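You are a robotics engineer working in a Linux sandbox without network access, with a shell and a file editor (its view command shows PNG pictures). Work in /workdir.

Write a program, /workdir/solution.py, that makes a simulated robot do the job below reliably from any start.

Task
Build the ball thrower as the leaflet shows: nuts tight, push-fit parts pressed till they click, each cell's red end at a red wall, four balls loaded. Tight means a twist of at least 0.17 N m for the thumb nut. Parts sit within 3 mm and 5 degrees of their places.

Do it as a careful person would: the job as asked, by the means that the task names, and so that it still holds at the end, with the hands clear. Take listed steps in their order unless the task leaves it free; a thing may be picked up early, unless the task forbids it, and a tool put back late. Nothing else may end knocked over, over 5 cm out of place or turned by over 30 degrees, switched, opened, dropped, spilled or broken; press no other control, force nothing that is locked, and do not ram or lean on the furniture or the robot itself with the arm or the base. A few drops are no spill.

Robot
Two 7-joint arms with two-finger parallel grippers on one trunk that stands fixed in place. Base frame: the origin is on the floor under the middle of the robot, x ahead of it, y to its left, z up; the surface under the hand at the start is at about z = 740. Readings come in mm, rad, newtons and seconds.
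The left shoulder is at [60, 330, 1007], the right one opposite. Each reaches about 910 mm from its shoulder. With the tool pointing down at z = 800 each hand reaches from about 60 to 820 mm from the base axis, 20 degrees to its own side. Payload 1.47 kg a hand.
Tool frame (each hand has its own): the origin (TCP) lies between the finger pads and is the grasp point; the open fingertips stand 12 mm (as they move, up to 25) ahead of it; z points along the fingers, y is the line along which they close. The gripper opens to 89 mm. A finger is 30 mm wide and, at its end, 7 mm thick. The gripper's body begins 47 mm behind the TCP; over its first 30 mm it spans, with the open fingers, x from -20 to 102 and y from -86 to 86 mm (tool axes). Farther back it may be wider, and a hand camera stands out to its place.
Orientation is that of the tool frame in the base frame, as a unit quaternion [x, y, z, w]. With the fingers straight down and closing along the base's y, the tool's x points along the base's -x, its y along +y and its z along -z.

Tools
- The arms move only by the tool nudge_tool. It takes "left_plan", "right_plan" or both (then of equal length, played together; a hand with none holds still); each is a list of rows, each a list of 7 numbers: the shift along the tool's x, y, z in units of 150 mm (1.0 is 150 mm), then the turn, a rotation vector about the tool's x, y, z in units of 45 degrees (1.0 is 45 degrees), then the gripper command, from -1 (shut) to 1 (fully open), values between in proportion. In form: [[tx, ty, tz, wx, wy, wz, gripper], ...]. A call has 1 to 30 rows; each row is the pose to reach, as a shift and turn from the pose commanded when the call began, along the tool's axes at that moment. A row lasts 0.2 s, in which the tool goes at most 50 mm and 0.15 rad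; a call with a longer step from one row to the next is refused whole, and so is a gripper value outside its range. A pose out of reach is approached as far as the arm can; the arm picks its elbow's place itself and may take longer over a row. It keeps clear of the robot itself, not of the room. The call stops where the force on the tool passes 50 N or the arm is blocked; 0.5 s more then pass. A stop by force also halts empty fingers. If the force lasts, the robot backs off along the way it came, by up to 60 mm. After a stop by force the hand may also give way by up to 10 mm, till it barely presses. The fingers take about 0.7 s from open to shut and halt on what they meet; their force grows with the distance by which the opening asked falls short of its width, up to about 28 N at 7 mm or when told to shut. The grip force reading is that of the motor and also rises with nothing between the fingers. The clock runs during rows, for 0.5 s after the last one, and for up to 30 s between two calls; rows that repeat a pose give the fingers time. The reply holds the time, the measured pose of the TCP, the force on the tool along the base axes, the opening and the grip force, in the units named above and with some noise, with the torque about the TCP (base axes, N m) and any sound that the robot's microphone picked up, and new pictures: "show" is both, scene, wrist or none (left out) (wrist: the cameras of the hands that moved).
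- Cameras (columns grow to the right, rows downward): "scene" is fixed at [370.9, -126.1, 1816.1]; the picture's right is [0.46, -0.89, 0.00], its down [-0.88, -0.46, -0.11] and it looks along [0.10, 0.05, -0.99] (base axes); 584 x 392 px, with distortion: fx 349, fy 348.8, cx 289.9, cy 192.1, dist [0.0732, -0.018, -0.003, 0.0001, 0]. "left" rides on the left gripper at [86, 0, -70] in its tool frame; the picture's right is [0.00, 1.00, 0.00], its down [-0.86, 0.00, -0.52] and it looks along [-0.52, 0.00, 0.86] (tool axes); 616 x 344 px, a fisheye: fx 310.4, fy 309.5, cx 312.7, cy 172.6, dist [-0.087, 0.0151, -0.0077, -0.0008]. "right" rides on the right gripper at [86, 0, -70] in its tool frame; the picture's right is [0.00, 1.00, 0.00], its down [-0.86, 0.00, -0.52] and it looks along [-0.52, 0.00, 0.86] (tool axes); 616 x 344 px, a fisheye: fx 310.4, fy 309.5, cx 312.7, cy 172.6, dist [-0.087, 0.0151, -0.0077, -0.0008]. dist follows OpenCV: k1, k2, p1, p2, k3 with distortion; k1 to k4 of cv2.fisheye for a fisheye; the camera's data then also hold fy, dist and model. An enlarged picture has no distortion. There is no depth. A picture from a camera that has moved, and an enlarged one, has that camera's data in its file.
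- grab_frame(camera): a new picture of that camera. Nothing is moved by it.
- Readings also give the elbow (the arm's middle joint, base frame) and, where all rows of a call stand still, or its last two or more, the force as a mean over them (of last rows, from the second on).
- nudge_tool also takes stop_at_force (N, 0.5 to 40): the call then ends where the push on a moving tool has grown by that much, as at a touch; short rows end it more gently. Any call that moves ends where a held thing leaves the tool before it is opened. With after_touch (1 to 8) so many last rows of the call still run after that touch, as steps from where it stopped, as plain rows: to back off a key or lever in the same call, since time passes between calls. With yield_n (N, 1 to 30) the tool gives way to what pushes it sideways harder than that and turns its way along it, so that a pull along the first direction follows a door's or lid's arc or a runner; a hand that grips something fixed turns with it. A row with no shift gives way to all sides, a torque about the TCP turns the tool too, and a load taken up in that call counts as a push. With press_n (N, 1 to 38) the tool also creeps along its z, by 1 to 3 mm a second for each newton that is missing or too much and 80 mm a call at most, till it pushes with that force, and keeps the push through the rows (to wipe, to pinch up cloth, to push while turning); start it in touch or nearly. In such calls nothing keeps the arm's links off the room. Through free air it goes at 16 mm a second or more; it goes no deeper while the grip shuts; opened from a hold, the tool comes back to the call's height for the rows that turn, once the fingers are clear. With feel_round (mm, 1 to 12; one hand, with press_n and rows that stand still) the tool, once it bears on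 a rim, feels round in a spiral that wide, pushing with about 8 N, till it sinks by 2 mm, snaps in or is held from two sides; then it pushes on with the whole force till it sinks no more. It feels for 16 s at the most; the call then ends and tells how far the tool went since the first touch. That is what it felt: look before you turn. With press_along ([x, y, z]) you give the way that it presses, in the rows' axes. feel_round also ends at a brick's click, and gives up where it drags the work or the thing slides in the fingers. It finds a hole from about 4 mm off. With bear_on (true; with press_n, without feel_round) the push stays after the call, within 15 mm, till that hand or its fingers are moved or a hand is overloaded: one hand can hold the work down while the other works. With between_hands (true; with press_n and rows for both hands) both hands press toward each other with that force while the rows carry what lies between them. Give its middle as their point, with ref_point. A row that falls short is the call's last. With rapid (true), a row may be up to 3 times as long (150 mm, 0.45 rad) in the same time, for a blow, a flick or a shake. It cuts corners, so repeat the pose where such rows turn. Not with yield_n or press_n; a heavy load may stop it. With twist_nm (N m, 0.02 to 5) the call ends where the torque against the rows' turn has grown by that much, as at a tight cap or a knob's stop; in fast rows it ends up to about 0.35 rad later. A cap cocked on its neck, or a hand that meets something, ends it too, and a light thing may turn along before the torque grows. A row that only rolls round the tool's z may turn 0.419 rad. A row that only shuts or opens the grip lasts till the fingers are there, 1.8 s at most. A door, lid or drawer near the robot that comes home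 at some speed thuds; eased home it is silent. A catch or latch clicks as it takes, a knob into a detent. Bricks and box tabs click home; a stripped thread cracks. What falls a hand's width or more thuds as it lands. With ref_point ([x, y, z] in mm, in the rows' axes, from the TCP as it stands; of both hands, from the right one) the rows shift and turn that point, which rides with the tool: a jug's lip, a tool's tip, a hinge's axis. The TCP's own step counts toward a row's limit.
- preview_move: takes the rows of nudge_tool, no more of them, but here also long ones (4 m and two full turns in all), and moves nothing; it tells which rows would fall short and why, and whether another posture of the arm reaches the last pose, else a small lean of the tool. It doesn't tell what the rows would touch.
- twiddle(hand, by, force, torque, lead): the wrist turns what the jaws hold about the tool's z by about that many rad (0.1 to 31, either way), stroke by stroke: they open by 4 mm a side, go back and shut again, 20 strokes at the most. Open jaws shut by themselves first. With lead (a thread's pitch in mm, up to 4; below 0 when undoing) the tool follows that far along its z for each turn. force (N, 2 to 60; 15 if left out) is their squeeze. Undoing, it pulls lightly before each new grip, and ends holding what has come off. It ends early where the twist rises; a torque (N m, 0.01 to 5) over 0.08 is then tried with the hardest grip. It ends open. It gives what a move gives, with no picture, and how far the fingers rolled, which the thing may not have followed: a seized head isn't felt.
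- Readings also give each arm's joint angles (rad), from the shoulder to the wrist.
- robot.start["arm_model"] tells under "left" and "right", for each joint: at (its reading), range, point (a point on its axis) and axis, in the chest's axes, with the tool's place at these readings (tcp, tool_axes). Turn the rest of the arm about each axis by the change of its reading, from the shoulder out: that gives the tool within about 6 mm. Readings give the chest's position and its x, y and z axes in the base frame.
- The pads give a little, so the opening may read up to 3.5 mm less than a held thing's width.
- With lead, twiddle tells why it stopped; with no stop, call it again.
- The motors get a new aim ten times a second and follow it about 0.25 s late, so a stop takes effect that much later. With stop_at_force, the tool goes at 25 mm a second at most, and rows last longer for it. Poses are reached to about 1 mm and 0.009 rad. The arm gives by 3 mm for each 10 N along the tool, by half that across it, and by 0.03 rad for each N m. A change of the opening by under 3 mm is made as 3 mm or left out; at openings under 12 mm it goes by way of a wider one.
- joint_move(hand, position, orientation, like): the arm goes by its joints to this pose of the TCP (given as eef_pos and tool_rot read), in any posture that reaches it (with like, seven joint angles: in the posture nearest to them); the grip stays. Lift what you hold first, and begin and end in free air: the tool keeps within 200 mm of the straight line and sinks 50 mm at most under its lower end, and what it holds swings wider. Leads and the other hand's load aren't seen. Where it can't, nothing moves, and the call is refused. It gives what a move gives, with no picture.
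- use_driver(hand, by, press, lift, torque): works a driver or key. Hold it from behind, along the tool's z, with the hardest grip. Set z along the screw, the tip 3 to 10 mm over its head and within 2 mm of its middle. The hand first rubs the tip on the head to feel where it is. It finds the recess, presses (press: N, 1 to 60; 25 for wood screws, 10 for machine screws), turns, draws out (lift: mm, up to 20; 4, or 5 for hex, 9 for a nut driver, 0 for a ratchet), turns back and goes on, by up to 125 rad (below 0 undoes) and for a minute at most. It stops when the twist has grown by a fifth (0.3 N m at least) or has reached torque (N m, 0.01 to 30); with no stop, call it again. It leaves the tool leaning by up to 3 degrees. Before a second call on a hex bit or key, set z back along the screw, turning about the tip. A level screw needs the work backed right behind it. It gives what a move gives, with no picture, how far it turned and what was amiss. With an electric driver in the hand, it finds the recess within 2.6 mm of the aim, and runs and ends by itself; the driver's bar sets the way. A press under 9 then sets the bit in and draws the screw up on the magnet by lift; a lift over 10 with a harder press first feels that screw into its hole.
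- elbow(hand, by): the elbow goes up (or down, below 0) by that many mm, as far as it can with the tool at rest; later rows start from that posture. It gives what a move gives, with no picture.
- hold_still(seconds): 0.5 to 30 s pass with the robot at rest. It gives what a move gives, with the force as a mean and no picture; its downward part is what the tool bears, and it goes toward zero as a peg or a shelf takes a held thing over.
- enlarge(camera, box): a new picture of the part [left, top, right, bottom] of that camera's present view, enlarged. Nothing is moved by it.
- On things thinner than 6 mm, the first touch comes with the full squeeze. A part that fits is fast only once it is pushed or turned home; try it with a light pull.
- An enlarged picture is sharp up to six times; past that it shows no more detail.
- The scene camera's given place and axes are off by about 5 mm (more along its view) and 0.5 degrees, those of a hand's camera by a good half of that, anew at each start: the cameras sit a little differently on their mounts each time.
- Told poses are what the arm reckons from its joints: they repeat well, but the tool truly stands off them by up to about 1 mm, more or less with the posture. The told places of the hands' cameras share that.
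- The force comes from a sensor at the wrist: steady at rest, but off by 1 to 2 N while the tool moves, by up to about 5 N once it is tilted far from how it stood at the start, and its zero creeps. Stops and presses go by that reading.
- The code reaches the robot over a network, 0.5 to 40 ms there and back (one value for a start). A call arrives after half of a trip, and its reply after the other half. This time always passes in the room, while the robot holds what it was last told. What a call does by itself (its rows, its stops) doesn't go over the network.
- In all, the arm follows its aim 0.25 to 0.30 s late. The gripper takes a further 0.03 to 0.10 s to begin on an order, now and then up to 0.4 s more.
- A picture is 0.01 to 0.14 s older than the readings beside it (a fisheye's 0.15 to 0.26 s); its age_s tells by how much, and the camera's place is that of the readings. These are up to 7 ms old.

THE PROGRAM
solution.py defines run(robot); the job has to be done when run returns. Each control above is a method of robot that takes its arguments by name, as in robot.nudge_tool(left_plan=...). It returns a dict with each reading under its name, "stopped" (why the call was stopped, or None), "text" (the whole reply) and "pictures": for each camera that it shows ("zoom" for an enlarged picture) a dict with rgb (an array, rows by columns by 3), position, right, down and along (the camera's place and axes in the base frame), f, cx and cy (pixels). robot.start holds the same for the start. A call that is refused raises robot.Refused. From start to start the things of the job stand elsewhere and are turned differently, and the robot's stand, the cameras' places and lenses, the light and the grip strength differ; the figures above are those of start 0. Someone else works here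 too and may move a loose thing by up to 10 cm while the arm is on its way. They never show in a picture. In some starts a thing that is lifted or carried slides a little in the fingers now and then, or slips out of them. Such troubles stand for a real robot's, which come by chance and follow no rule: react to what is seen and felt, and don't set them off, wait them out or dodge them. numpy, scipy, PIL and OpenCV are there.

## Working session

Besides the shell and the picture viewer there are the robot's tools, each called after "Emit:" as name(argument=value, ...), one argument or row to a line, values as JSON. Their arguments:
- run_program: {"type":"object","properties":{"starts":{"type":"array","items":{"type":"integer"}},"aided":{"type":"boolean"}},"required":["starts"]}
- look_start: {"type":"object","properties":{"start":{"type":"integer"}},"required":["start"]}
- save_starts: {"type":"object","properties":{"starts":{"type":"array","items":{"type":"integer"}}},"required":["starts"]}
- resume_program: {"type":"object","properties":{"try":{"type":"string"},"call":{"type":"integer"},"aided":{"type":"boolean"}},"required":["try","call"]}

Start 0 reads:
time_s: 0.0
left_eef_pos: [365.1, 141.1, 1083.6]
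left_tool_rot: [0.0, 1.0, 0.001, 0.0]
left_wrist_force: [0.0, 0.0, 0.0]
left_moment: [0.0, 0.0, 0.0]
left_grip_width: 88.8
left_grasp_force: 0.0
left_joint angles: [1.072, -0.445, -0.401, 2.096, -0.171, 1.463, -2.417]
left_elbow: [38.0, 412.1, 1292.0]
right_eef_pos: [417.0, -201.0, 1076.3]
right_tool_rot: [0.001, 1.0, 0.001, 0.0]
right_wrist_force: [0.0, 0.0, 0.0]
right_moment: [0.0, 0.0, 0.0]
right_grip_width: 88.8
right_grasp_force: 0.0
right_joint angles: [1.405, -0.543, -0.803, 2.049, -0.382, 1.496, -2.431]
right_elbow: [76.8, -454.9, 1276.9]
chest position: [-0.0, 0.2, 1007.0]
chest axes: [[1.0, 0.0004, 0.0], [-0.0004, 1.0, 0.0], [0.0, 0.0, 1.0]]
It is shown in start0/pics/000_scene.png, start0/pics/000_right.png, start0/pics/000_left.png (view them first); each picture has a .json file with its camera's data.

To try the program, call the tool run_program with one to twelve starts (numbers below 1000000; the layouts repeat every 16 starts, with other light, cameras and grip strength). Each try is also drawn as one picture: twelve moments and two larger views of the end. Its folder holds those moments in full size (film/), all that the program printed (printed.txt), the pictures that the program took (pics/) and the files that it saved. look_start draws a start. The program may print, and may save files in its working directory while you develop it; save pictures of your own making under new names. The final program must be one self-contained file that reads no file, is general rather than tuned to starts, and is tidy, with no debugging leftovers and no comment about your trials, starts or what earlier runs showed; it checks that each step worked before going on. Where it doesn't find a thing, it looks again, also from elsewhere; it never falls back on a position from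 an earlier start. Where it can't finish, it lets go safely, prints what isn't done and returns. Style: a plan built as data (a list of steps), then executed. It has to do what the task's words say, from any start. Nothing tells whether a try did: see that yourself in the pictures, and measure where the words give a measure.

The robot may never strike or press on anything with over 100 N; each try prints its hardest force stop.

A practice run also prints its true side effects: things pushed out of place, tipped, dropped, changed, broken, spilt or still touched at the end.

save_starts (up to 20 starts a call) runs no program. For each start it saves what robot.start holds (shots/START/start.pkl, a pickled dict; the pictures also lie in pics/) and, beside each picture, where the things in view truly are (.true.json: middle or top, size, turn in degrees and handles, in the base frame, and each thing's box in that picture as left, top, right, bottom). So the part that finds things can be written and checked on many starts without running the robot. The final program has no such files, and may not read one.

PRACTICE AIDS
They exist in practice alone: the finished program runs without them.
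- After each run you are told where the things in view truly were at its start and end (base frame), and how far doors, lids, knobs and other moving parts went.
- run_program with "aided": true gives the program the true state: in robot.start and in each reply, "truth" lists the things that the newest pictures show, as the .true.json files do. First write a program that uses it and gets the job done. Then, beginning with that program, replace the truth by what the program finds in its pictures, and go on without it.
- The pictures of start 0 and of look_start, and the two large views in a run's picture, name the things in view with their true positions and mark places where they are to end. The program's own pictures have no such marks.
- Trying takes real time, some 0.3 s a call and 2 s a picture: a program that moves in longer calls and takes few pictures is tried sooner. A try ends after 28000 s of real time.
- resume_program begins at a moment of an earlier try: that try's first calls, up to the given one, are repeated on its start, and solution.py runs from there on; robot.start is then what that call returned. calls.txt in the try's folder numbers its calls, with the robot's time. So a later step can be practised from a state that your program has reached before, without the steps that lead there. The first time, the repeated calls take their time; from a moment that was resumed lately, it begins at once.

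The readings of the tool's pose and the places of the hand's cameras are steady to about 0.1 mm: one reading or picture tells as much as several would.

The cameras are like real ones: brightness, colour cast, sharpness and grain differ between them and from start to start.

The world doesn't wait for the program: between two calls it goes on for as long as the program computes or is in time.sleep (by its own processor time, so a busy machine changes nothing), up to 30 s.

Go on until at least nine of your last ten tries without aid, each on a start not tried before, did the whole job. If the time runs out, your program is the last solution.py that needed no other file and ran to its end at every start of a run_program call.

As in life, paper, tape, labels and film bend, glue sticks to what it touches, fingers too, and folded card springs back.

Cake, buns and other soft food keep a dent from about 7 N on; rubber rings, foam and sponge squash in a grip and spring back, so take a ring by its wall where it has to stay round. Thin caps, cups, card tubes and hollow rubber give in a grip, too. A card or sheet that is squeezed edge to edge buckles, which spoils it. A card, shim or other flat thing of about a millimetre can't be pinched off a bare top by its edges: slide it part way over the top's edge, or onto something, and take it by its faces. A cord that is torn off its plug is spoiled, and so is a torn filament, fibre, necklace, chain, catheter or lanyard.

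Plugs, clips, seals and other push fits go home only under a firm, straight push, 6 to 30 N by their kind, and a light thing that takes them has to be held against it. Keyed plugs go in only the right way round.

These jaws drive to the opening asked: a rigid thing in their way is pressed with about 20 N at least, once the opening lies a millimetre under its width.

```bash
cd /workdir; ls -laR . | head -50; nproc; free -g; python3 -c "import sys, numpy, scipy, cv2; print(sys.version, numpy.__version__, scipy.__version__, cv2.__version__)"
```

```text
.:
total 16
drwxr-xr-x  4 agent agent 4096 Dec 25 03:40 .
drwxr-xr-x 22 root  root  4096 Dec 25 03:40 ..
drwxr-xr-x  2 agent agent 4096 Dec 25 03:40 pics
drwxr-xr-x  3 agent agent 4096 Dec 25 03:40 start0

./pics:
total 8
drwxr-xr-x 2 agent agent 4096 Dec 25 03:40 .
drwxr-xr-x 4 agent agent 4096 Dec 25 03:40 ..

./start0:
total 12
drwxr-xr-x 3 agent agent 4096 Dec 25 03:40 .
drwxr-xr-x 4 agent agent 4096 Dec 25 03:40 ..
drwxr-xr-x 2 agent agent 4096 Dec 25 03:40 pics

./start0/pics:
total 944
drwxr-xr-x 2 agent agent   4096 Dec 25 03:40 .
drwxr-xr-x 3 agent agent   4096 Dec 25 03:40 ..
-rw-r--r-- 1 agent agent    270 Jan  1  1970 000_left.json
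-rw-r--r-- 1 agent agent 284465 Jan  1  1970 000_left.png
-rw-r--r-- 1 agent agent    272 Jan  1  1970 000_right.json
-rw-r--r-- 1 agent agent 316207 Jan  1  1970 000_right.png
-rw-r--r-- 1 agent agent    271 Jan  1  1970 000_scene.json
-rw-r--r-- 1 agent agent 339900 Jan  1  1970 000_scene.png
2
               total        used        free      shared  buff/cache   available
Mem:               3           0           3           0           0           3
Swap:              0           0           0
3.13.15 (main, Aug  5 2026, 12:25:43) [GCC 15.3.0] 2.3.5 1.16.1 4.12.0
```

View /workdir/start0/pics/000_scene.png

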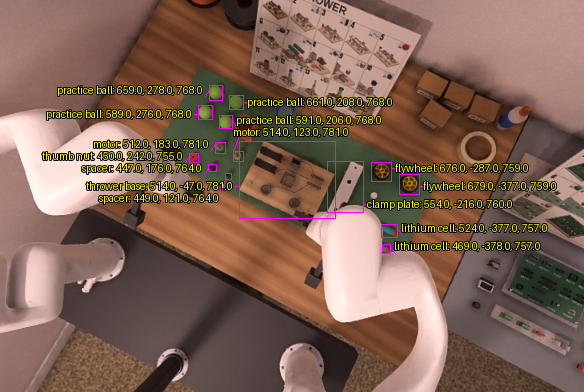

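View /workdir/start0/pics/000_right.png

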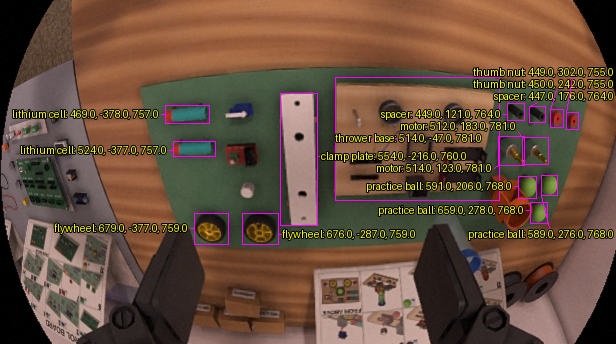

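View /workdir/start0/pics/000_left.png

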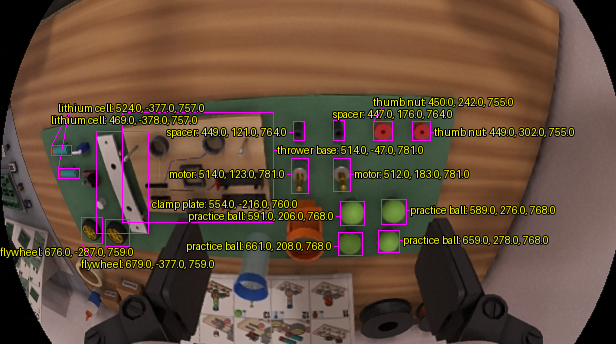

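Emit:
save_starts(
  starts=[0,1,2,3,4,5,6,7,8,9,10,11,12,13,14,15],
)

```text
shots/0: start.pkl, pics/000_scene.true.json, pics/000_right.true.json, pics/000_left.true.json
shots/1: start.pkl, pics/000_scene.true.json, pics/000_right.true.json, pics/000_left.true.json
shots/2: start.pkl, pics/000_scene.true.json, pics/000_right.true.json, pics/000_left.true.json
shots/3: start.pkl, pics/000_scene.true.json, pics/000_right.true.json, pics/000_left.true.json
shots/4: start.pkl, pics/000_scene.true.json, pics/000_right.true.json, pics/000_left.true.json
shots/5: start.pkl, pics/000_scene.true.json, pics/000_right.true.json, pics/000_left.true.json
shots/6: start.pkl, pics/000_scene.true.json, pics/000_right.true.json, pics/000_left.true.json
shots/7: start.pkl, pics/000_scene.true.json, pics/000_right.true.json, pics/000_left.true.json
shots/8: start.pkl, pics/000_scene.true.json, pics/000_right.true.json, pics/000_left.true.json
shots/9: start.pkl, pics/000_scene.true.json, pics/000_right.true.json, pics/000_left.true.json
shots/10: start.pkl, pics/000_scene.true.json, pics/000_right.true.json, pics/000_left.true.json
shots/11: start.pkl, pics/000_scene.true.json, pics/000_right.true.json, pics/000_left.true.json
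shots/12: start.pkl, pics/000_scene.true.json, pics/000_right.true.json, pics/000_left.true.json
shots/13: start.pkl, pics/000_scene.true.json, pics/000_right.true.json, pics/000_left.true.json
shots/14: start.pkl, pics/000_scene.true.json, pics/000_right.true.json, pics/000_left.true.json
shots/15: start.pkl, pics/000_scene.true.json, pics/000_right.true.json, pics/000_left.true.json
```

```bash
cd /workdir; cat start0/pics/*.json; ls -R shots | head -30
```

```text
{"position": [278.9, 141.0, 1154.2], "right": [0.0007, 1.0, 0.0003], "down": [0.8561, -0.0007, 0.5169], "along": [0.5169, -0.0001, -0.8561], "f": 310.4, "cx": 312.7, "cy": 172.6, "fy": 309.5, "dist": [-0.087, 0.0151, -0.0077, -0.0008], "model": "fisheye", "age_s": 0.17}{"position": [330.4, -201.1, 1146.0], "right": [0.0017, 1.0, -0.0001], "down": [0.8557, -0.0014, 0.5175], "along": [0.5175, -0.001, -0.8557], "f": 310.4, "cx": 312.7, "cy": 172.6, "fy": 309.5, "dist": [-0.087, 0.0151, -0.0077, -0.0008], "model": "fisheye", "age_s": 0.261}{"position": [370.9, -126.1, 1816.1], "right": [0.4637, -0.886, 0.0], "down": [-0.8806, -0.4609, -0.1099], "along": [0.0974, 0.051, -0.9939], "f": 349.0, "cx": 289.9, "cy": 192.1, "fy": 348.8, "dist": [0.0732, -0.018, -0.003, 0.0001, 0], "model": "radial", "age_s": 0.09}shots:
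0
1
10
11
12
13
14
15
2
3
4
5
6
7
8
9

shots/0:
pics
start.pkl

shots/0/pics:
000_left.json
000_left.png
000_left.true.json
000_right.json
000_right.png
000_right.true.json
000_scene.json
```

```bash
cd /workdir; cat shots/0/pics/000_scene.true.json; echo; python3 -c "
import pickle
d=pickle.load(open('shots/0/start.pkl','rb'))
for k,v in d.items():
    if k=='pictures':
        for c,p in v.items(): print(c,{a:(b.shape if hasattr(b,'shape') else b) for a,b in p.items()})
    else: print(k,v)
"
```

```text
{"time_s": 0.0, "things": [{"name": "thrower base", "centre": [514.0, -47.0, 781.0], "size": [240.0, 170.0, 65.0], "yaw": -88.0, "tilt": 0, "foot_top_z": [748.0, 813.0], "box": [239, 141, 335, 218]}, {"name": "clamp plate", "centre": [554.0, -216.0, 760.0], "size": [218.0, 42.0, 5.0], "yaw": 2.0, "tilt": 0, "foot_top_z": [758.0, 763.0], "box": [327, 161, 363, 212]}, {"name": "motor", "centre": [514.0, 123.0, 781.0], "size": [24.0, 24.0, 67.0], "yaw": -88.0, "tilt": 0, "foot_top_z": [748.0, 815.0], "box": [233, 151, 243, 161]}, {"name": "spacer", "centre": [449.0, 121.0, 764.0], "size": [15.0, 15.0, 31.0], "yaw": -88.0, "tilt": 0, "foot_top_z": [748.0, 779.0], "box": [225, 173, 231, 179]}, {"name": "motor", "centre": [512.0, 183.0, 781.0], "size": [24.0, 24.0, 67.0], "yaw": -88.0, "tilt": 0, "foot_top_z": [748.0, 815.0], "box": [215, 142, 225, 153]}, {"name": "spacer", "centre": [447.0, 176.0, 764.0], "size": [15.0, 15.0, 31.0], "yaw": -88.0, "tilt": 0, "foot_top_z": [748.0, 779.0], "box": [208, 164, 216, 171]}, {"name": "practice ball", "centre": [589.0, 276.0, 768.0], "size": [40.0, 40.0, 40.0], "yaw": -88.0, "tilt": 0, "foot_top_z": [748.0, 788.0], "box": [198, 105, 212, 119]}, {"name": "practice ball", "centre": [591.0, 206.0, 768.0], "size": [40.0, 40.0, 40.0], "yaw":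 -88.0, "tilt": 0, "foot_top_z": [748.0, 788.0], "box": [219, 115, 232, 128]}, {"name": "practice ball", "centre": [659.0, 278.0, 768.0], "size": [40.0, 40.0, 40.0], "yaw": -88.0, "tilt": 0, "foot_top_z": [748.0, 788.0], "box": [209, 85, 222, 100]}, {"name": "practice ball", "centre": [661.0, 208.0, 768.0], "size": [40.0, 40.0, 40.0], "yaw": -88.0, "tilt": 0, "foot_top_z": [748.0, 788.0], "box": [229, 95, 243, 109]}, {"name": "thumb nut", "centre": [450.0, 242.0, 755.0], "size": [25.0, 25.0, 15.0], "yaw": -88.0, "tilt": 0, "foot_top_z": [748.0, 763.0], "box": [189, 153, 198, 162]}, {"name": "flywheel", "centre": [676.0, -287.0, 759.0], "size": [56.0, 56.0, 22.0], "yaw": -88.0, "tilt": 0, "foot_top_z": [748.0, 770.0], "box": [371, 162, 391, 181]}, {"name": "lithium cell", "centre": [469.0, -378.0, 757.0], "size": [65.0, 18.0, 18.0], "yaw": -88.0, "tilt": 0, "foot_top_z": [748.0, 766.0], "box": [382, 244, 390, 253]}, {"name": "thumb nut", "centre": [449.0, 302.0, 755.0], "size": [25.0, 25.0, 15.0], "yaw": -88.0, "tilt": 0, "foot_top_z": [748.0, 763.0]}, {"name": "flywheel", "centre": [679.0, -377.0, 759.0], "size": [56.0, 56.0, 22.0], "yaw": -88.0, "tilt": 0, "foot_top_z": [748.0, 770.0], "box": [399, 174, 419, 194]}, {"name": "lithium cell", "centre": [524.0, -377.0, 757.0], "size": [65.0, 18.0, 18.0], "yaw": -88.0, "tilt": 0, "foot_top_z": [748.0, 766.0], "box": [381, 224, 397, 237]}]}
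stopped None
text time_s: 0.0
left_eef_pos: [365.1, 141.1, 1083.6]
left_tool_rot: [0.0, 1.0, 0.001, 0.0]
left_wrist_force: [0.0, 0.0, 0.0]
left_moment: [0.0, 0.0, 0.0]
left_grip_width: 88.8
left_grasp_force: 0.0
left_joint angles: [1.072, -0.445, -0.401, 2.096, -0.171, 1.463, -2.417]
left_elbow: [38.0, 412.1, 1292.0]
right_eef_pos: [417.0, -201.0, 1076.3]
right_tool_rot: [0.001, 1.0, 0.001, 0.0]
right_wrist_force: [0.0, 0.0, 0.0]
right_moment: [0.0, 0.0, 0.0]
right_grip_width: 88.8
right_grasp_force: 0.0
right_joint angles: [1.405, -0.543, -0.803, 2.049, -0.382, 1.496, -2.431]
right_elbow: [76.8, -454.9, 1276.9]
chest position: [-0.0, 0.2, 1007.0]
chest axes: [[1.0, 0.0004, 0.0], [-0.0004, 1.0, 0.0], [0.0, 0.0, 1.0]]
time_s 0.0
left_eef_pos [365.1, 141.1, 1083.6]
left_tool_rot [0.0, 1.0, 0.001, 0.0]
left_wrist_force [0.0, 0.0, 0.0]
left_moment [0.0, 0.0, 0.0]
left_grip_width 88.8
left_grasp_force 0.0
left_joint angles [1.072, -0.445, -0.401, 2.096, -0.171, 1.463, -2.417]
left_elbow [38.0, 412.1, 1292.0]
right_eef_pos [417.0, -201.0, 1076.3]
right_tool_rot [0.001, 1.0, 0.001, 0.0]
right_wrist_force [0.0, 0.0, 0.0]
right_moment [0.0, 0.0, 0.0]
right_grip_width 88.8
right_grasp_force 0.0
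right_joint angles [1.405, -0.543, -0.803, 2.049, -0.382, 1.496, -2.431]
right_elbow [76.8, -454.9, 1276.9]
chest position [-0.0, 0.2, 1007.0]
chest axes [[1.0, 0.0004, 0.0], [-0.0004, 1.0, 0.0], [0.0, 0.0, 1.0]]
scene {'position': (3,), 'right': (3,), 'down': (3,), 'along': (3,), 'f': 349.0, 'cx': 289.9, 'cy': 192.1, 'fy': 348.8, 'dist': (5,), 'model': 'radial', 'age_s': 0.09, 'rgb': (392, 584, 3)}
right {'position': (3,), 'right': (3,), 'down': (3,), 'along': (3,), 'f': 310.4, 'cx': 312.7, 'cy': 172.6, 'fy': 309.5, 'dist': (4,), 'model': 'fisheye', 'age_s': 0.261, 'rgb': (344, 616, 3)}
left {'position': (3,), 'right': (3,), 'down': (3,), 'along': (3,), 'f': 310.4, 'cx': 312.7, 'cy': 172.6, 'fy': 309.5, 'dist': (4,), 'model': 'fisheye', 'age_s': 0.17, 'rgb': (344, 616, 3)}
arm_model {'left': {'at': [1.07111, -0.44506, -0.4009, 2.09614, -0.17104, 1.46206, -2.41728], 'range': [[-3.05433, 3.05433], [-2.02458, 2.05949], [-3.05433, 3.05433], [-0.05236, 3.15905], [-3.05433, 3.05433], [-1.65806, 3.10669], [-3.05433, 3.05433]], 'point': [[60.0, 330.0, 0.0], [60.0, 330.0, 0.0], [-0.4, 440.7, 264.5], [38.4, 412.2, 285.3], [308.3, 190.9, 323.6], [308.3, 190.9, 323.6], [365.2, 140.7, 226.5]], 'axis': [[0.0, 0.0, -1.0], [0.8777, 0.4791, 0.0], [0.2063, -0.3779, -0.9026], [0.6393, 0.7504, -0.168], [-0.7443, 0.6587, 0.1097], [0.6628, 0.7488, 0.0011], [0.0001, -0.0016, 1.0]], 'slides': [False, False, False, False, False, False, False], 'tcp': [365.2, 140.9, 76.7], 'tool_axes': [[-1.0, 0.0004, 0.0001], [0.0004, 1.0, 0.0016], [-0.0001, 0.0016, -1.0]]}, 'right': {'at': [1.40447, -0.5435, -0.8025, 2.04849, -0.38153, 1.4954, -2.43072], 'range': [[-3.05433, 3.05433], [-2.02458, 2.05949], [-3.05433, 3.05433], [-0.05236, 3.15905], [-3.05433, 3.05433], [-1.65806, 3.10669], [-3.05433, 3.05433]],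 'point': [[60.0, -330.0, 0.0], [60.0, -330.0, 0.0], [34.9, -479.4, 250.8], [77.3, -454.9, 269.6], [359.3, -250.9, 315.9], [359.3, -250.9, 315.9], [417.0, -201.2, 219.0]], 'axis': [[0.0, 0.0, 1.0], [-0.9862, 0.1656, 0.0], [-0.0856, -0.51, 0.8559], [-0.5834, 0.7221, 0.3719], [0.7566, 0.6496, -0.0744], [-0.6514, 0.7588, 0.0006], [0.0004, 0.0012, -1.0]], 'slides': [False, False, False, False, False, False, False], 'tcp': [417.1, -201.1, 69.2], 'tool_axes': [[-1.0, 0.0016, -0.0004], [0.0016, 1.0, 0.0012], [0.0004, 0.0012, -1.0]]}}
```

```bash
cd /workdir; python3 -c "
from PIL import Image
ims=[Image.open(f'shots/{i}/pics/000_scene.png') for i in range(16)]
for k in range(2):
    W=Image.new('RGB',(584*3,392*3))
    for j,im in enumerate(ims[k*8:k*8+9]): W.paste(im,(584*(j%3),392*(j//3)))
    W.save(f'/tmp/sc{k}.png')
"
```

```text
(no output)
```

View /tmp/sc0.png

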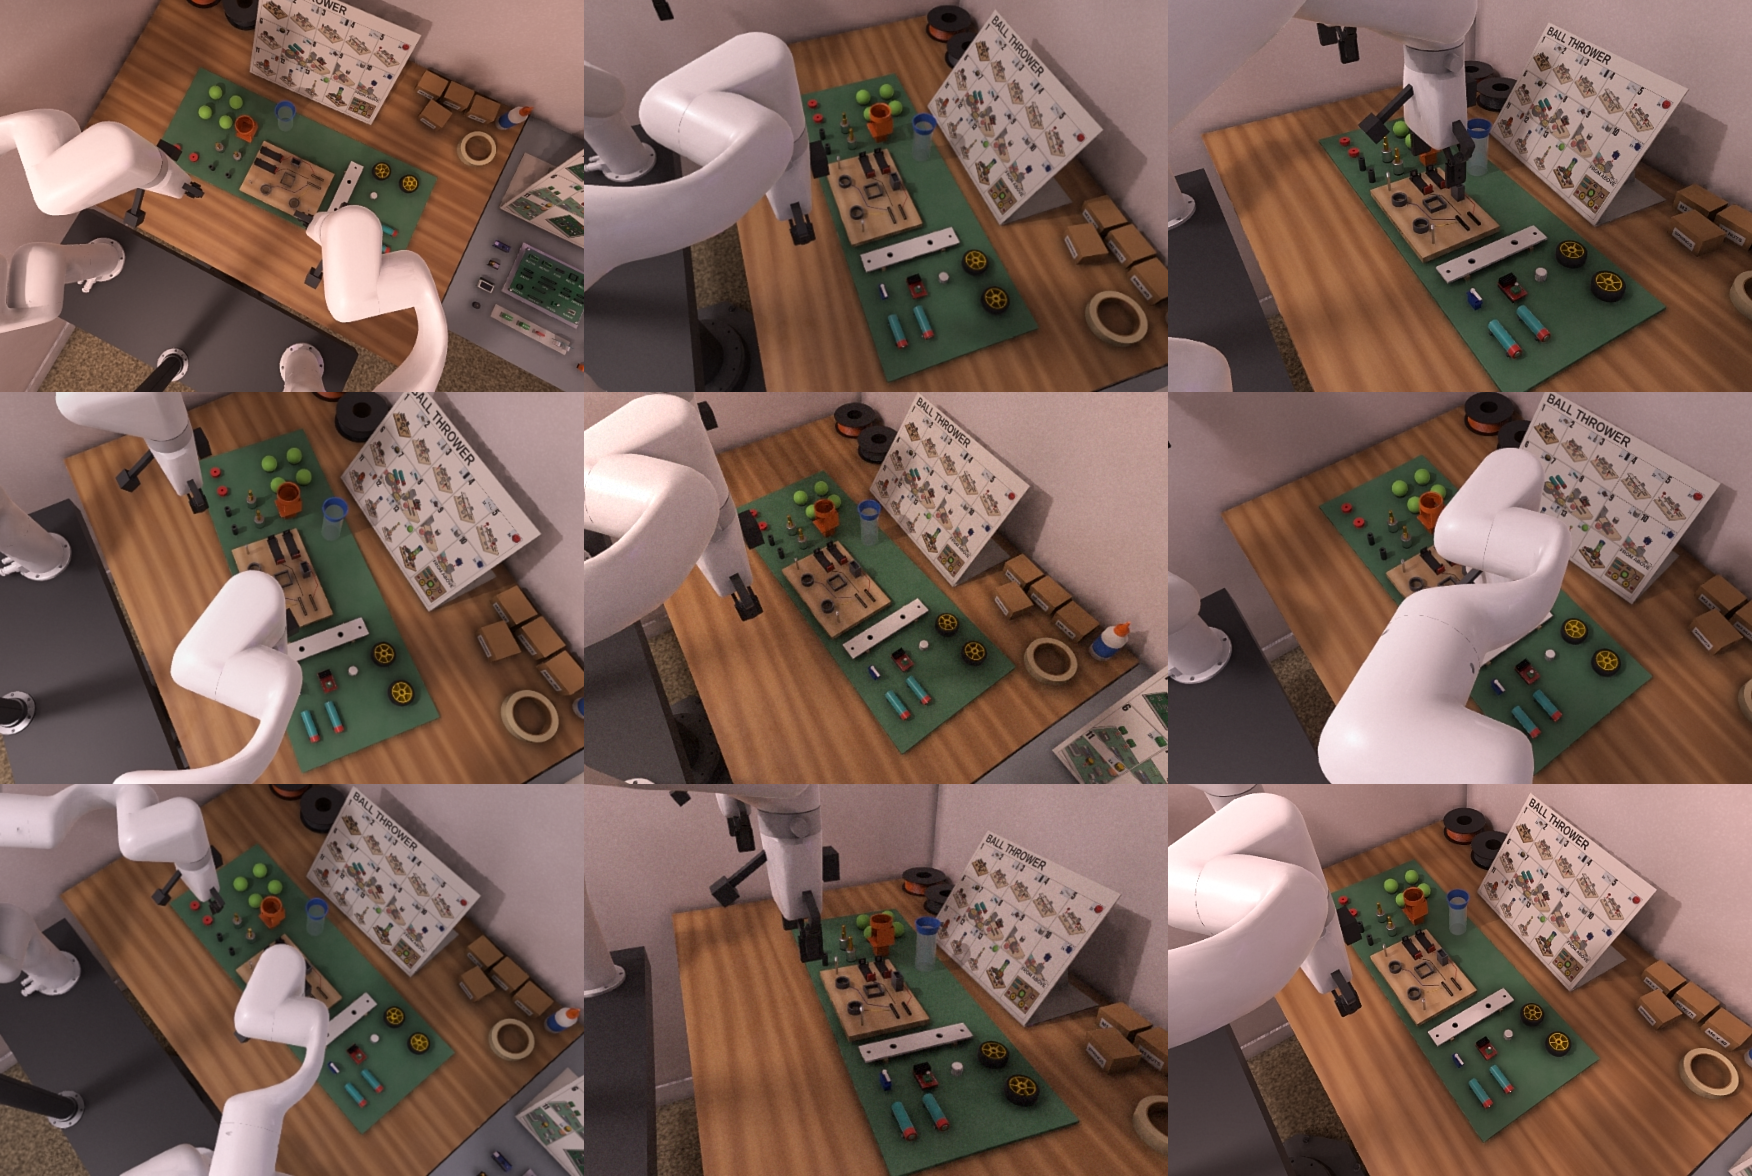

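```bash
cd /workdir; python3 -c "
import json,pickle
for i in range(16):
    seen={}
    for c in ['scene','left','right']:
        for t in json.load(open(f'shots/{i}/pics/000_{c}.true.json'))['things']:
            seen[(t['name'],tuple(t['centre']))]=t
    d=pickle.load(open(f'shots/{i}/start.pkl','rb'))
    print(i, d['left_eef_pos'], d['right_eef_pos'], d['chest position'], d['chest axes'][0])
    print('   ', '; '.join(f\"{k[0][:7]} {int(k[1][0])},{int(k[1][1])},{int(k[1][2])} y{int(t['yaw'])}\" for k,t in sorted(seen.items())))
"
```

```text
0 [365.1, 141.1, 1083.6] [417.0, -201.0, 1076.3] [-0.0, 0.2, 1007.0] [1.0, 0.0004, 0.0]
    clamp p 554,-216,760 y2; flywhee 676,-287,759 y-88; flywhee 679,-377,759 y-88; lithium 469,-378,757 y-88; lithium 524,-377,757 y-88; motor 512,183,781 y-88; motor 514,123,781 y-88; practic 589,276,768 y-88; practic 591,206,768 y-88; practic 659,278,768 y-88; practic 661,208,768 y-88; spacer 447,176,764 y-88; spacer 449,121,764 y-88; thrower 514,-47,781 y-88; thumb n 449,302,755 y-88; thumb n 450,242,755 y-88
1 [260.1, 545.0, 1013.1] [424.4, -185.3, 1079.9] [-0.1, -0.0, 1007.0] [1.0, 0.0004, 0.0]
    clamp p 642,-145,760 y0; flywhee 762,-309,759 y-90; flywhee 762,-219,759 y-90; lithium 552,-305,757 y-90; lithium 607,-305,757 y-90; motor 610,195,781 y-90; motor 610,255,781 y-90; practic 689,345,768 y-90; practic 690,275,768 y-90; practic 759,346,768 y-90; practic 760,276,768 y-90; spacer 545,195,764 y-90; spacer 545,250,764 y-90; thrower 606,25,781 y-90; thumb n 549,375,755 y-90; thumb n 550,315,755 y-90
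2 [427.6, 177.7, 1068.8] [442.5, -133.2, 992.7] [0.1, 0.0, 1007.0] [1.0, 0.0, 0.0]
    clamp p 550,-143,760 y-1; flywhee 666,-311,759 y-91; flywhee 668,-221,759 y-91; lithium 456,-300,757 y-91; lithium 511,-302,757 y-91; motor 529,198,781 y-91; motor 531,258,781 y-91; practic 611,276,768 y-91; practic 613,346,768 y-91; practic 681,274,768 y-91; practic 683,344,768 y-91; spacer 464,200,764 y-91; spacer 466,255,764 y-91; thrower 520,28,781 y-91; thumb n 473,320,755 y-91; thumb n 474,380,755 y-91
3 [434.5, 158.8, 1023.2] [423.4, -185.9, 1005.7] [0.0, 0.1, 1007.1] [1.0, 0.0004, 0.0]
    clamp p 556,-174,760 y-7; flywhee 655,-352,759 y-97; flywhee 666,-263,759 y-97; lithium 448,-322,757 y-97; lithium 502,-329,757 y-97; motor 566,167,781 y-97; motor 573,227,781 y-97; practic 655,237,768 y-97; practic 663,307,768 y-97; practic 724,229,768 y-97; practic 733,298,768 y-97; spacer 502,175,764 y-97; spacer 508,229,764 y-97; thrower 541,-1,781 y-97; thumb n 521,293,755 y-97; thumb n 528,353,755 y-97
4 [446.5, 123.1, 1046.2] [394.9, -241.2, 1099.7] [0.0, -0.1, 1007.2] [1.0, 0.0004, 0.0]
    clamp p 658,-257,760 y4; flywhee 782,-324,759 y-86; flywhee 788,-414,759 y-86; lithium 578,-422,757 y-86; lithium 633,-419,757 y-86; motor 603,140,781 y-86; motor 606,81,781 y-86; practic 677,235,768 y-86; practic 681,166,768 y-86; practic 747,240,768 y-86; practic 751,170,768 y-86; spacer 538,131,764 y-86; spacer 541,76,764 y-86; thrower 612,-89,781 y-86; thumb n 535,256,755 y-86; thumb n 539,197,755 y-86
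5 [209.1, 583.0, 1076.0] [517.7, -51.9, 1028.5] [0.2, -0.0, 1007.1] [1.0, 0.0004, 0.0]
    clamp p 600,-13,760 y1; flywhee 722,-85,759 y-89; flywhee 725,-175,759 y-89; lithium 515,-175,757 y-89; lithium 570,-174,757 y-89; motor 560,386,781 y-89; motor 562,326,781 y-89; practic 638,478,768 y-89; practic 640,408,768 y-89; practic 708,480,768 y-89; practic 710,410,768 y-89; spacer 495,379,764 y-89; spacer 497,324,764 y-89; thrower 561,156,781 y-89; thumb n 497,504,755 y-89; thumb n 499,444,755 y-89
6 [447.5, 117.2, 1038.0] [403.5, -224.9, 1055.9] [0.2, -0.1, 1006.9] [1.0, 0.0004, 0.0]
    clamp p 559,-261,760 y0; flywhee 679,-335,759 y-90; flywhee 680,-425,759 y-90; lithium 470,-421,757 y-90; lithium 525,-421,757 y-90; motor 526,79,781 y-90; motor 526,139,781 y-90; practic 605,229,768 y-90; practic 606,159,768 y-90; practic 675,230,768 y-90; practic 676,160,768 y-90; spacer 461,79,764 y-90; spacer 461,134,764 y-90; thrower 522,-91,781 y-90; thumb n 465,259,755 y-90; thumb n 466,199,755 y-90
7 [416.0, 203.3, 1072.0] [434.7, -158.6, 1036.2] [0.0, 0.1, 1006.9] [1.0, 0.0004, 0.0]
    clamp p 637,-151,760 y-4; flywhee 746,-323,759 y-94; flywhee 752,-233,759 y-94; lithium 537,-305,757 y-94; lithium 592,-308,757 y-94; motor 628,190,781 y-94; motor 632,250,781 y-94; practic 713,265,768 y-94; practic 717,335,768 y-94; practic 783,261,768 y-94; practic 787,331,768 y-94; spacer 563,195,764 y-94; spacer 567,249,764 y-94; thrower 613,21,781 y-94; thumb n 576,314,755 y-94; thumb n 580,374,755 y-94
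8 [407.8, 219.1, 1085.2] [388.6, -46.7, 1085.7] [-0.1, -0.2, 1007.0] [1.0, 0.0, 0.0]
    clamp p 642,-67,760 y-2; flywhee 757,-235,759 y-92; flywhee 759,-145,759 y-92; lithium 547,-224,757 y-92; lithium 602,-226,757 y-92; motor 622,274,781 y-92; motor 624,334,781 y-92; practic 704,351,768 y-92; practic 706,421,768 y-92; practic 774,349,768 y-92; practic 776,419,768 y-92; spacer 557,276,764 y-92; spacer 559,331,764 y-92; thrower 612,104,781 y-92; thumb n 566,396,755 y-92; thumb n 567,456,755 y-92
9 [465.0, 264.6, 1024.7] [427.0, -178.8, 1001.8] [0.0, 0.0, 1007.1] [1.0, 0.0004, 0.0]
    clamp p 649,-149,760 y6; flywhee 776,-212,759 y-84; flywhee 785,-301,759 y-84; lithium 576,-317,757 y-84; lithium 630,-312,757 y-84; motor 579,246,781 y-84; motor 585,186,781 y-84; practic 650,343,768 y-84; practic 657,274,768 y-84; practic 720,350,768 y-84; practic 727,281,768 y-84; spacer 515,234,764 y-84; spacer 521,180,764 y-84; thrower 597,17,781 y-84; thumb n 508,359,755 y-84; thumb n 514,300,755 y-84
10 [399.3, 233.5, 1099.1] [380.7, -91.1, 1072.4] [0.0, -0.1, 1007.1] [1.0, 0.0, 0.0]
    clamp p 624,-143,760 y0; flywhee 745,-308,759 y-90; flywhee 745,-218,759 y-90; lithium 535,-304,757 y-90; lithium 590,-304,757 y-90; motor 592,196,781 y-90; motor 592,256,781 y-90; practic 671,347,768 y-90; practic 672,277,768 y-90; practic 741,347,768 y-90; practic 742,277,768 y-90; spacer 527,196,764 y-90; spacer 527,251,764 y-90; thrower 588,26,781 y-90; thumb n 531,376,755 y-90; thumb n 532,316,755 y-90
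11 [368.5, 132.5, 1094.0] [418.6, -196.1, 1044.4] [-0.0, -0.0, 1007.0] [1.0, 0.0004, 0.0]
    clamp p 564,-242,760 y2; flywhee 686,-313,759 y-88; flywhee 689,-403,759 y-88; lithium 479,-405,757 y-88; lithium 534,-403,757 y-88; motor 519,156,781 y-88; motor 521,96,781 y-88; practic 596,249,768 y-88; practic 598,179,768 y-88; practic 666,252,768 y-88; practic 668,182,768 y-88; spacer 454,149,764 y-88; spacer 456,94,764 y-88; thrower 522,-74,781 y-88; thumb n 455,274,755 y-88; thumb n 457,214,755 y-88
12 [294.0, 507.7, 994.6] [358.5, -157.5, 1091.1] [-0.0, 0.1, 1007.2] [1.0, 0.0, 0.0]
    clamp p 641,-258,760 y-2; flywhee 754,-427,759 y-92; flywhee 758,-337,759 y-92; lithium 545,-414,757 y-92; lithium 600,-416,757 y-92; motor 623,83,781 y-92; motor 625,143,781 y-92; practic 706,160,768 y-92; practic 708,230,768 y-92; practic 776,158,768 y-92; practic 778,228,768 y-92; spacer 558,86,764 y-92; spacer 560,141,764 y-92; thrower 612,-86,781 y-92; thumb n 567,205,755 y-92; thumb n 570,265,755 y-92
13 [391.7, 245.7, 1090.4] [426.0, -182.8, 1006.5] [-0.0, -0.1, 1006.9] [1.0, 0.0004, 0.0]
    clamp p 675,-139,760 y-4; flywhee 784,-312,759 y-94; flywhee 790,-222,759 y-94; lithium 574,-292,757 y-94; lithium 629,-296,757 y-94; motor 668,202,781 y-94; motor 672,262,781 y-94; practic 754,277,768 y-94; practic 758,347,768 y-94; practic 823,272,768 y-94; practic 828,342,768 y-94; spacer 603,207,764 y-94; spacer 607,262,764 y-94; thrower 652,33,781 y-94; thumb n 617,326,755 y-94; thumb n 621,386,755 y-94
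14 [401.2, 230.6, 1089.5] [451.5, -101.2, 998.5] [-0.1, -0.2, 1006.9] [1.0, 0.0004, 0.0]
    clamp p 593,-80,760 y-3; flywhee 705,-251,759 y-93; flywhee 709,-161,759 y-93; lithium 495,-235,757 y-93; lithium 550,-238,757 y-93; motor 581,261,781 y-93; motor 584,321,781 y-93; practic 665,337,768 y-93; practic 669,407,768 y-93; practic 735,333,768 y-93; practic 739,403,768 y-93; spacer 516,264,764 y-93; spacer 519,319,764 y-93; thrower 567,91,781 y-93; thumb n 527,384,755 y-93; thumb n 530,444,755 y-93
15 [410.3, 214.1, 1068.9] [372.5, -119.7, 1099.5] [-0.1, 0.1, 1007.2] [1.0, 0.0004, 0.0]
    clamp p 557,-162,760 y-5; flywhee 662,-337,759 y-95; flywhee 670,-248,759 y-95; lithium 453,-313,757 y-95; lithium 508,-318,757 y-95; motor 558,179,781 y-95; motor 564,239,781 y-95; practic 645,252,768 y-95; practic 652,321,768 y-95; practic 715,245,768 y-95; practic 721,315,768 y-95; spacer 494,185,764 y-95; spacer 499,240,764 y-95; thrower 538,10,781 y-95; thumb n 510,304,755 y-95; thumb n 515,364,755 y-95
```

```bash
mkdir -p /workdir/dev && cd /workdir && cat > dev/lib0.py <<'EOF'
import numpy as np, cv2, pickle
from scipy.spatial.transform import Rotation as Rot
from PIL import Image

def down(yaw_deg=0.0, pitch=0.0):
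    R = np.array([[-1,0,0],[0,1,0],[0,0,-1.0]])
    return Rot.from_euler('z', yaw_deg, degrees=True).as_matrix() @ R @ Rot.from_euler('y', pitch, degrees=True).as_matrix()

class Rig:
    def __init__(s, robot):
        s.r = robot; s.last = robot.start; s.grip = {h: min(1, robot.start[h+'_grip_width']/88.8*2-1) for h in ('left','right')}; s.n=0
    def pose(s, h):
        return np.array(s.last[h+'_eef_pos'], float), Rot.from_quat(s.last[h+'_tool_rot']).as_matrix()
    def go(s, h, p, R=None, grip=None, step=45, **kw):
        p0, R0 = s.pose(h)
        R = R0 if R is None else R
        if grip is not None: s.grip[h] = grip
        d = R0.T @ (np.array(p)-p0); w = Rot.from_matrix(R0.T@R).as_rotvec()
        n = int(max(1, np.ceil(np.linalg.norm(d)/step), np.ceil(np.linalg.norm(w)/0.14)))
        rows = [list(d*k/n/150)+list(w*k/n/(np.pi/4))+[s.grip[h]] for k in range(1,n+1)]
        s.last = s.r.nudge_tool(**{h+'_plan': rows}, **kw)
        if s.last['stopped']: print('stopped', s.last['stopped'])
        return s.last
    def save(s, pic, name):
        Image.fromarray(pic['rgb']).save(name+'.png'); pickle.dump(pic, open(name+'.pkl','wb'))
    def snap(s, cam, name):
        r = s.r.grab_frame(camera=cam); s.save(r['pictures'][cam], name); return r['pictures'][cam]
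    def zoom(s, cam, box, name):
        r = s.r.enlarge(camera=cam, box=list(box)); s.save(r['pictures']['zoom'], name); return r['pictures']['zoom']
EOF
cat dev/lib0.py > solution.py; cat >> solution.py <<'EOF'

def run(robot):
    g = Rig(robot)
    print(robot.start.get('truth'))
    g.go('left', [330, 330, 1050], down(0))
    g.go('right', [640, -80, 1000], down(0, 25))
    p = g.snap('right', 'a0')
    print({k:v for k,v in p.items() if k!='rgb'})
    p = g.zoom('right', [150, 60, 460, 344], 'a1')
    print({k:v for k,v in p.items() if k!='rgb'}, p['rgb'].shape)
    g.go('right', [640, -80, 1000], down(0, -25))
    p = g.snap('right', 'a2')
    print(g.last['text'])
EOF
```

```text
(no output)
```

Emit:
run_program(
  starts=[0],
  aided=true,
)

```text
start 0: the program ran to its end; ended at 8 s after 6 calls; force stops 0; side effects: none; picture: runs/002_start0/film.png
truly, at the start (base frame, mm): thrower base middle [514.0, -47.0, 781.0], turned -88.0 degrees; clamp plate middle [554.0, -216.0, 760.0], turned 2.0 degrees; motor middle [514.0, 123.0, 781.0], turned -88.0 degrees; spacer middle [449.0, 121.0, 764.0], turned -88.0 degrees; motor middle [512.0, 183.0, 781.0], turned -88.0 degrees; spacer middle [447.0, 176.0, 764.0], turned -88.0 degrees; practice ball middle [589.0, 276.0, 768.0], turned -88.0 degrees; practice ball middle [591.0, 206.0, 768.0], turned -88.0 degrees; practice ball middle [659.0, 278.0, 768.0], turned -88.0 degrees; practice ball middle [661.0, 208.0, 768.0], turned -88.0 degrees; thumb nut middle [450.0, 242.0, 755.0], turned -88.0 degrees; flywheel middle [676.0, -287.0, 759.0], turned -88.0 degrees; lithium cell middle [469.0, -378.0, 757.0], turned -88.0 degrees; thumb nut middle [449.0, 302.0, 755.0],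 turned -88.0 degrees; flywheel middle [679.0, -377.0, 759.0], turned -88.0 degrees; lithium cell middle [524.0, -377.0, 757.0], turned -88.0 degrees
truly, at the end (base frame, mm): thrower base middle [514.0, -47.0, 781.0], turned -88.0 degrees; clamp plate middle [554.0, -216.0, 760.0], turned 2.0 degrees; motor middle [514.0, 123.0, 781.0], turned -88.0 degrees; spacer middle [449.0, 121.0, 764.0], turned -88.0 degrees; motor middle [512.0, 183.0, 781.0], turned -88.0 degrees; spacer middle [447.0, 176.0, 764.0], turned -88.0 degrees; practice ball middle [589.0, 276.0, 768.0], turned -88.0 degrees; practice ball middle [591.0, 206.0, 768.0], turned -88.0 degrees; practice ball middle [659.0, 278.0, 768.0], turned -88.0 degrees; practice ball middle [661.0, 208.0, 768.0], turned -88.0 degrees; thumb nut middle [450.0, 242.0, 755.0], turned -88.0 degrees; flywheel middle [676.0, -287.0, 759.0], turned -88.0 degrees; lithium cell middle [469.0, -378.0, 757.0], turned -88.0 degrees; thumb nut middle [449.0, 302.0, 755.0], turned -88.0 degrees; flywheel middle [679.0, -377.0, 759.0], turned -88.0 degrees; lithium cell middle [524.0, -377.0, 757.0], turned -88.0 degrees
8.0]}, {'name': 'practice ball', 'centre': [661.0, 208.0, 768.0], 'size': [40.0, 40.0, 40.0], 'yaw': -88.0, 'tilt': 0, 'foot_top_z': [748.0, 788.0]}, {'name': 'thumb nut', 'centre': [450.0, 242.0, 755.0], 'size': [25.0, 25.0, 15.0], 'yaw': -88.0, 'tilt': 0, 'foot_top_z': [748.0, 763.0]}, {'name': 'flywheel', 'centre': [676.0, -287.0, 759.0], 'size': [56.0, 56.0, 22.0], 'yaw': -88.0, 'tilt': 0, 'foot_top_z': [748.0, 770.0]}, {'name': 'lithium cell', 'centre': [469.0, -378.0, 757.0], 'size': [65.0, 18.0, 18.0], 'yaw': -88.0, 'tilt': 0, 'foot_top_z': [748.0, 766.0]}, {'name': 'thumb nut', 'centre': [449.0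, 302.0, 755.0], 'size': [25.0, 25.0, 15.0], 'yaw': -88.0, 'tilt': 0, 'foot_top_z': [748.0, 763.0]}, {'name': 'flywheel', 'centre': [679.0, -377.0, 759.0], 'size': [56.0, 56.0, 22.0], 'yaw': -88.0, 'tilt': 0, 'foot_top_z': [748.0, 770.0]}, {'name': 'lithium cell', 'centre': [524.0, -377.0, 757.0], 'size': [65.0, 18.0, 18.0], 'yaw': -88.0, 'tilt': 0, 'foot_top_z': [748.0, 766.0]}]
stopped stopped in row 5 (left hand): the arm was blocked; the commanded pose is now the measured one
{'position': array([ 540.8, -103.4, 1110.8]), 'right': array([-0.0013,  1.    , -0.0047]), 'down': array([0.982 , 0.0022, 0.1891]), 'along': array([ 0.1891, -0.0043, -0.982 ]), 'f': 310.4, 'cx': 312.7, 'cy': 172.6, 'fy': 309.5, 'dist': array([-0.087 ,  0.0151, -0.0077, -0.0008]), 'model': 'fisheye', 'age_s': 0.23}
{'position': array([ 540.7, -103.4, 1110.8]), 'right': array([-0.0014,  1.    , -0.0047]), 'down': array([0.982 , 0.0022, 0.1891]), 'along': array([ 0.1891, -0.0044, -0.982 ]), 'f': 459.7, 'cx': 328.2, 'cy': 236.5, 'age_s': 0.24} (616, 616, 3)
time_s: 8.2
left_eef_pos: [337.1, 295.2, 1055.7]
left_tool_rot: [0.0, 1.0, 0.001, 0.0]
left_wrist_force: [-0.1, 0.5, -0.1]
left_moment: [-0.08, -0.01, 0.01]
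left_grip_width: 88.8
left_grasp_force: 0.1
left_joint angles: [0.817, -0.799, -0.459, 2.363, -0.325, 1.525, -2.641]
left_elbow: [-44.0, 475.0, 1244.8]
right_eef_pos: [639.8, -78.8, 999.2]
right_tool_rot: [0.001, 0.977, 0.001, 0.215]
right_wrist_force: [-0.3, 0.1, 0.0]
right_moment: [-0.03, -0.04, -0.01]
right_grip_width: 88.8
right_grasp_force: 0.2
right_joint angles: [1.318, 0.429, -1.0, 1.763, 0.269, 0.744, -2.864]
right_elbow: [140.1, -198.0, 1262.1]
right joints allow a turn about the tool's z of: [6.283, -0.349]
chest position: [-0.0, 0.2, 1007.0]
chest axes: [[1.0, 0.0, 0.0], [0.0, 1.0, 0.0], [0.0, 0.0, 1.0]]
hardest press of base, trunk or arm so far: 31 N
stops so far: 1
```

```bash
cd /workdir; ls -R runs/002_start0; cat runs/002_start0/calls.txt; head -c 1500 runs/002_start0/printed.txt
```

```text
runs/002_start0:
a0.pkl
a0.png
a1.pkl
a1.png
a2.pkl
a2.png
calls.txt
film
film.png
pics
printed.txt
solution.py

runs/002_start0/film:
00_0s.png
01_0s.png
02_0s.png
03_5s.png
04_5s.png
05_5s.png
06_5s.png
07_5s.png
08_5s.png
09_8s.png
10_8s.png
11_8s.png

runs/002_start0/pics:
000_left.json
000_left.png
000_right.json
000_right.png
000_scene.json
000_scene.png
004_right.json
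004_right.png
005_zoom.json
005_zoom.png
007_right.json
007_right.png
1 2.5 s nudge_tool
2 5.2 s nudge_tool
3 5.2 s grab_frame
4 5.3 s enlarge
5 8.2 s nudge_tool
6 8.2 s grab_frame
[{'name': 'thrower base', 'centre': [514.0, -47.0, 781.0], 'size': [240.0, 170.0, 65.0], 'yaw': -88.0, 'tilt': 0, 'foot_top_z': [748.0, 813.0]}, {'name': 'clamp plate', 'centre': [554.0, -216.0, 760.0], 'size': [218.0, 42.0, 5.0], 'yaw': 2.0, 'tilt': 0, 'foot_top_z': [758.0, 763.0]}, {'name': 'motor', 'centre': [514.0, 123.0, 781.0], 'size': [24.0, 24.0, 67.0], 'yaw': -88.0, 'tilt': 0, 'foot_top_z': [748.0, 815.0]}, {'name': 'spacer', 'centre': [449.0, 121.0, 764.0], 'size': [15.0, 15.0, 31.0], 'yaw': -88.0, 'tilt': 0, 'foot_top_z': [748.0, 779.0]}, {'name': 'motor', 'centre': [512.0, 183.0, 781.0], 'size': [24.0, 24.0, 67.0], 'yaw': -88.0, 'tilt': 0, 'foot_top_z': [748.0, 815.0]}, {'name': 'spacer', 'centre': [447.0, 176.0, 764.0], 'size': [15.0, 15.0, 31.0], 'yaw': -88.0, 'tilt': 0, 'foot_top_z': [748.0, 779.0]}, {'name': 'practice ball', 'centre': [589.0, 276.0, 768.0], 'size': [40.0, 40.0, 40.0], 'yaw': -88.0, 'tilt': 0, 'foot_top_z': [748.0, 788.0]}, {'name': 'practice ball', 'centre': [591.0, 206.0, 768.0], 'size': [40.0, 40.0, 40.0], 'yaw': -88.0, 'tilt': 0, 'foot_top_z': [748.0, 788.0]}, {'name': 'practice ball', 'centre': [659.0, 278.0, 768.0], 'size': [40.0, 40.0, 40.0], 'yaw': -88.0, 'tilt': 0, 'foot_top_z': [748.0, 788.0]}, {'name': 'practice ball', 'centre': [661.0, 208.0, 768.0], 'size': [40.0, 40.0, 40.0], 'yaw': -88.0, 'tilt': 0, 'foot_top_z': [748.0, 788.0]}, {'name': 'thumb nut', 'centre': [450.0, 242.0, 755.0], 'size': [25.0, 25.0, 15.0], 'yaw': -88.0, 'til
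```

View /workdir/runs/002_start0/film.png

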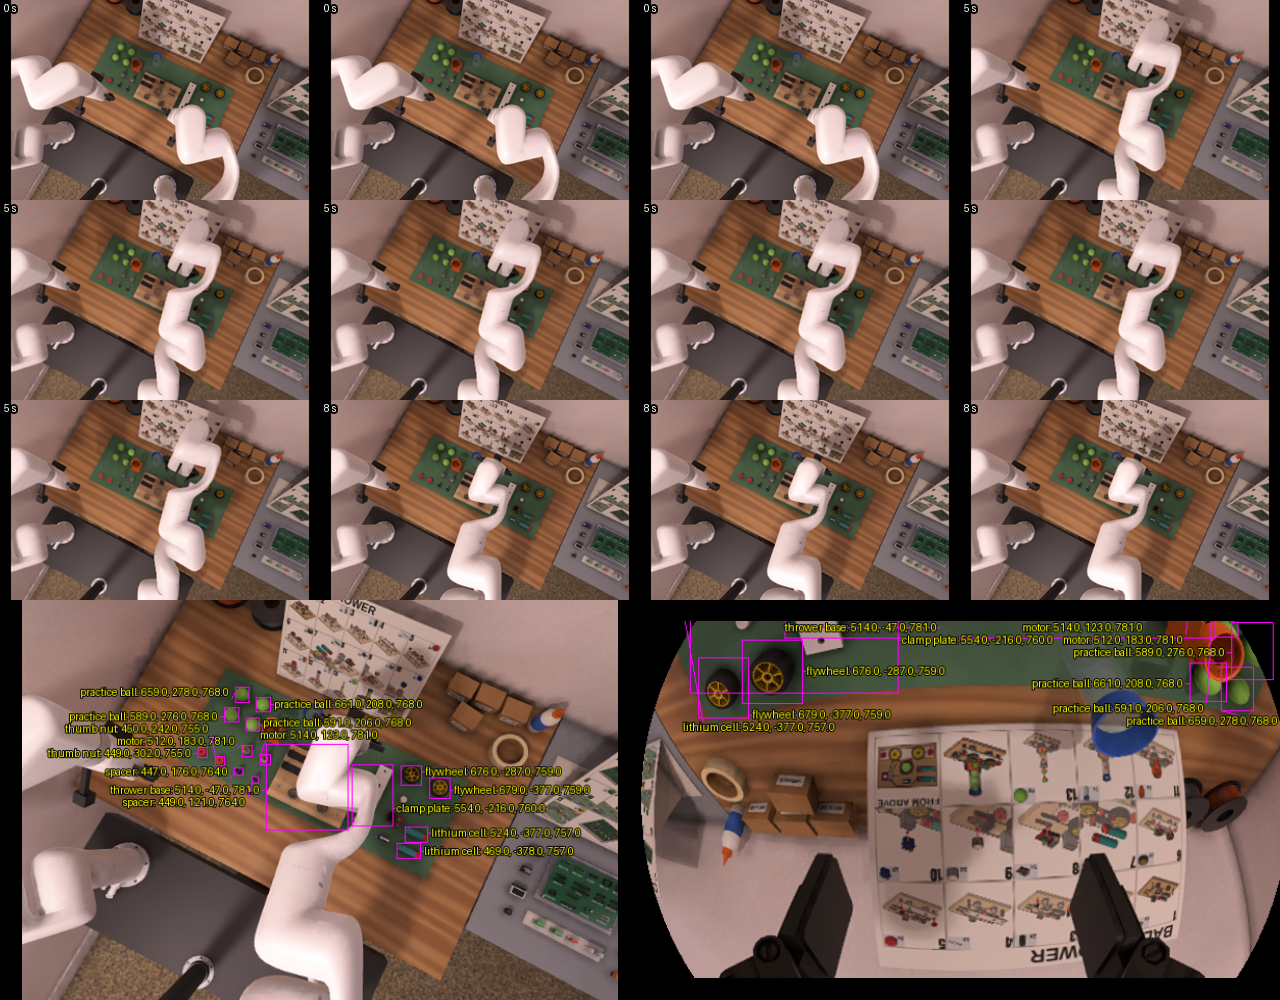

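```bash
cd /workdir; cat dev/lib0.py > solution.py; cat >> solution.py <<'EOF'

def run(robot):
    g = Rig(robot)
    g.go('right', [600, -70, 1020], down(0, -25))
    g.go('right', [660, -50, 1020], down(0, -30))
    p = g.snap('right', 'a0')
    k=0
    for top in (40,110,180,250):
        for left in (190, 270, 350,430, 500):
            g.zoom('right', [left, top, left+100, min(344,top+94)], f'z{k:02d}'); k+=1
    print(g.last['text'])
EOF
```

```text
(no output)
```

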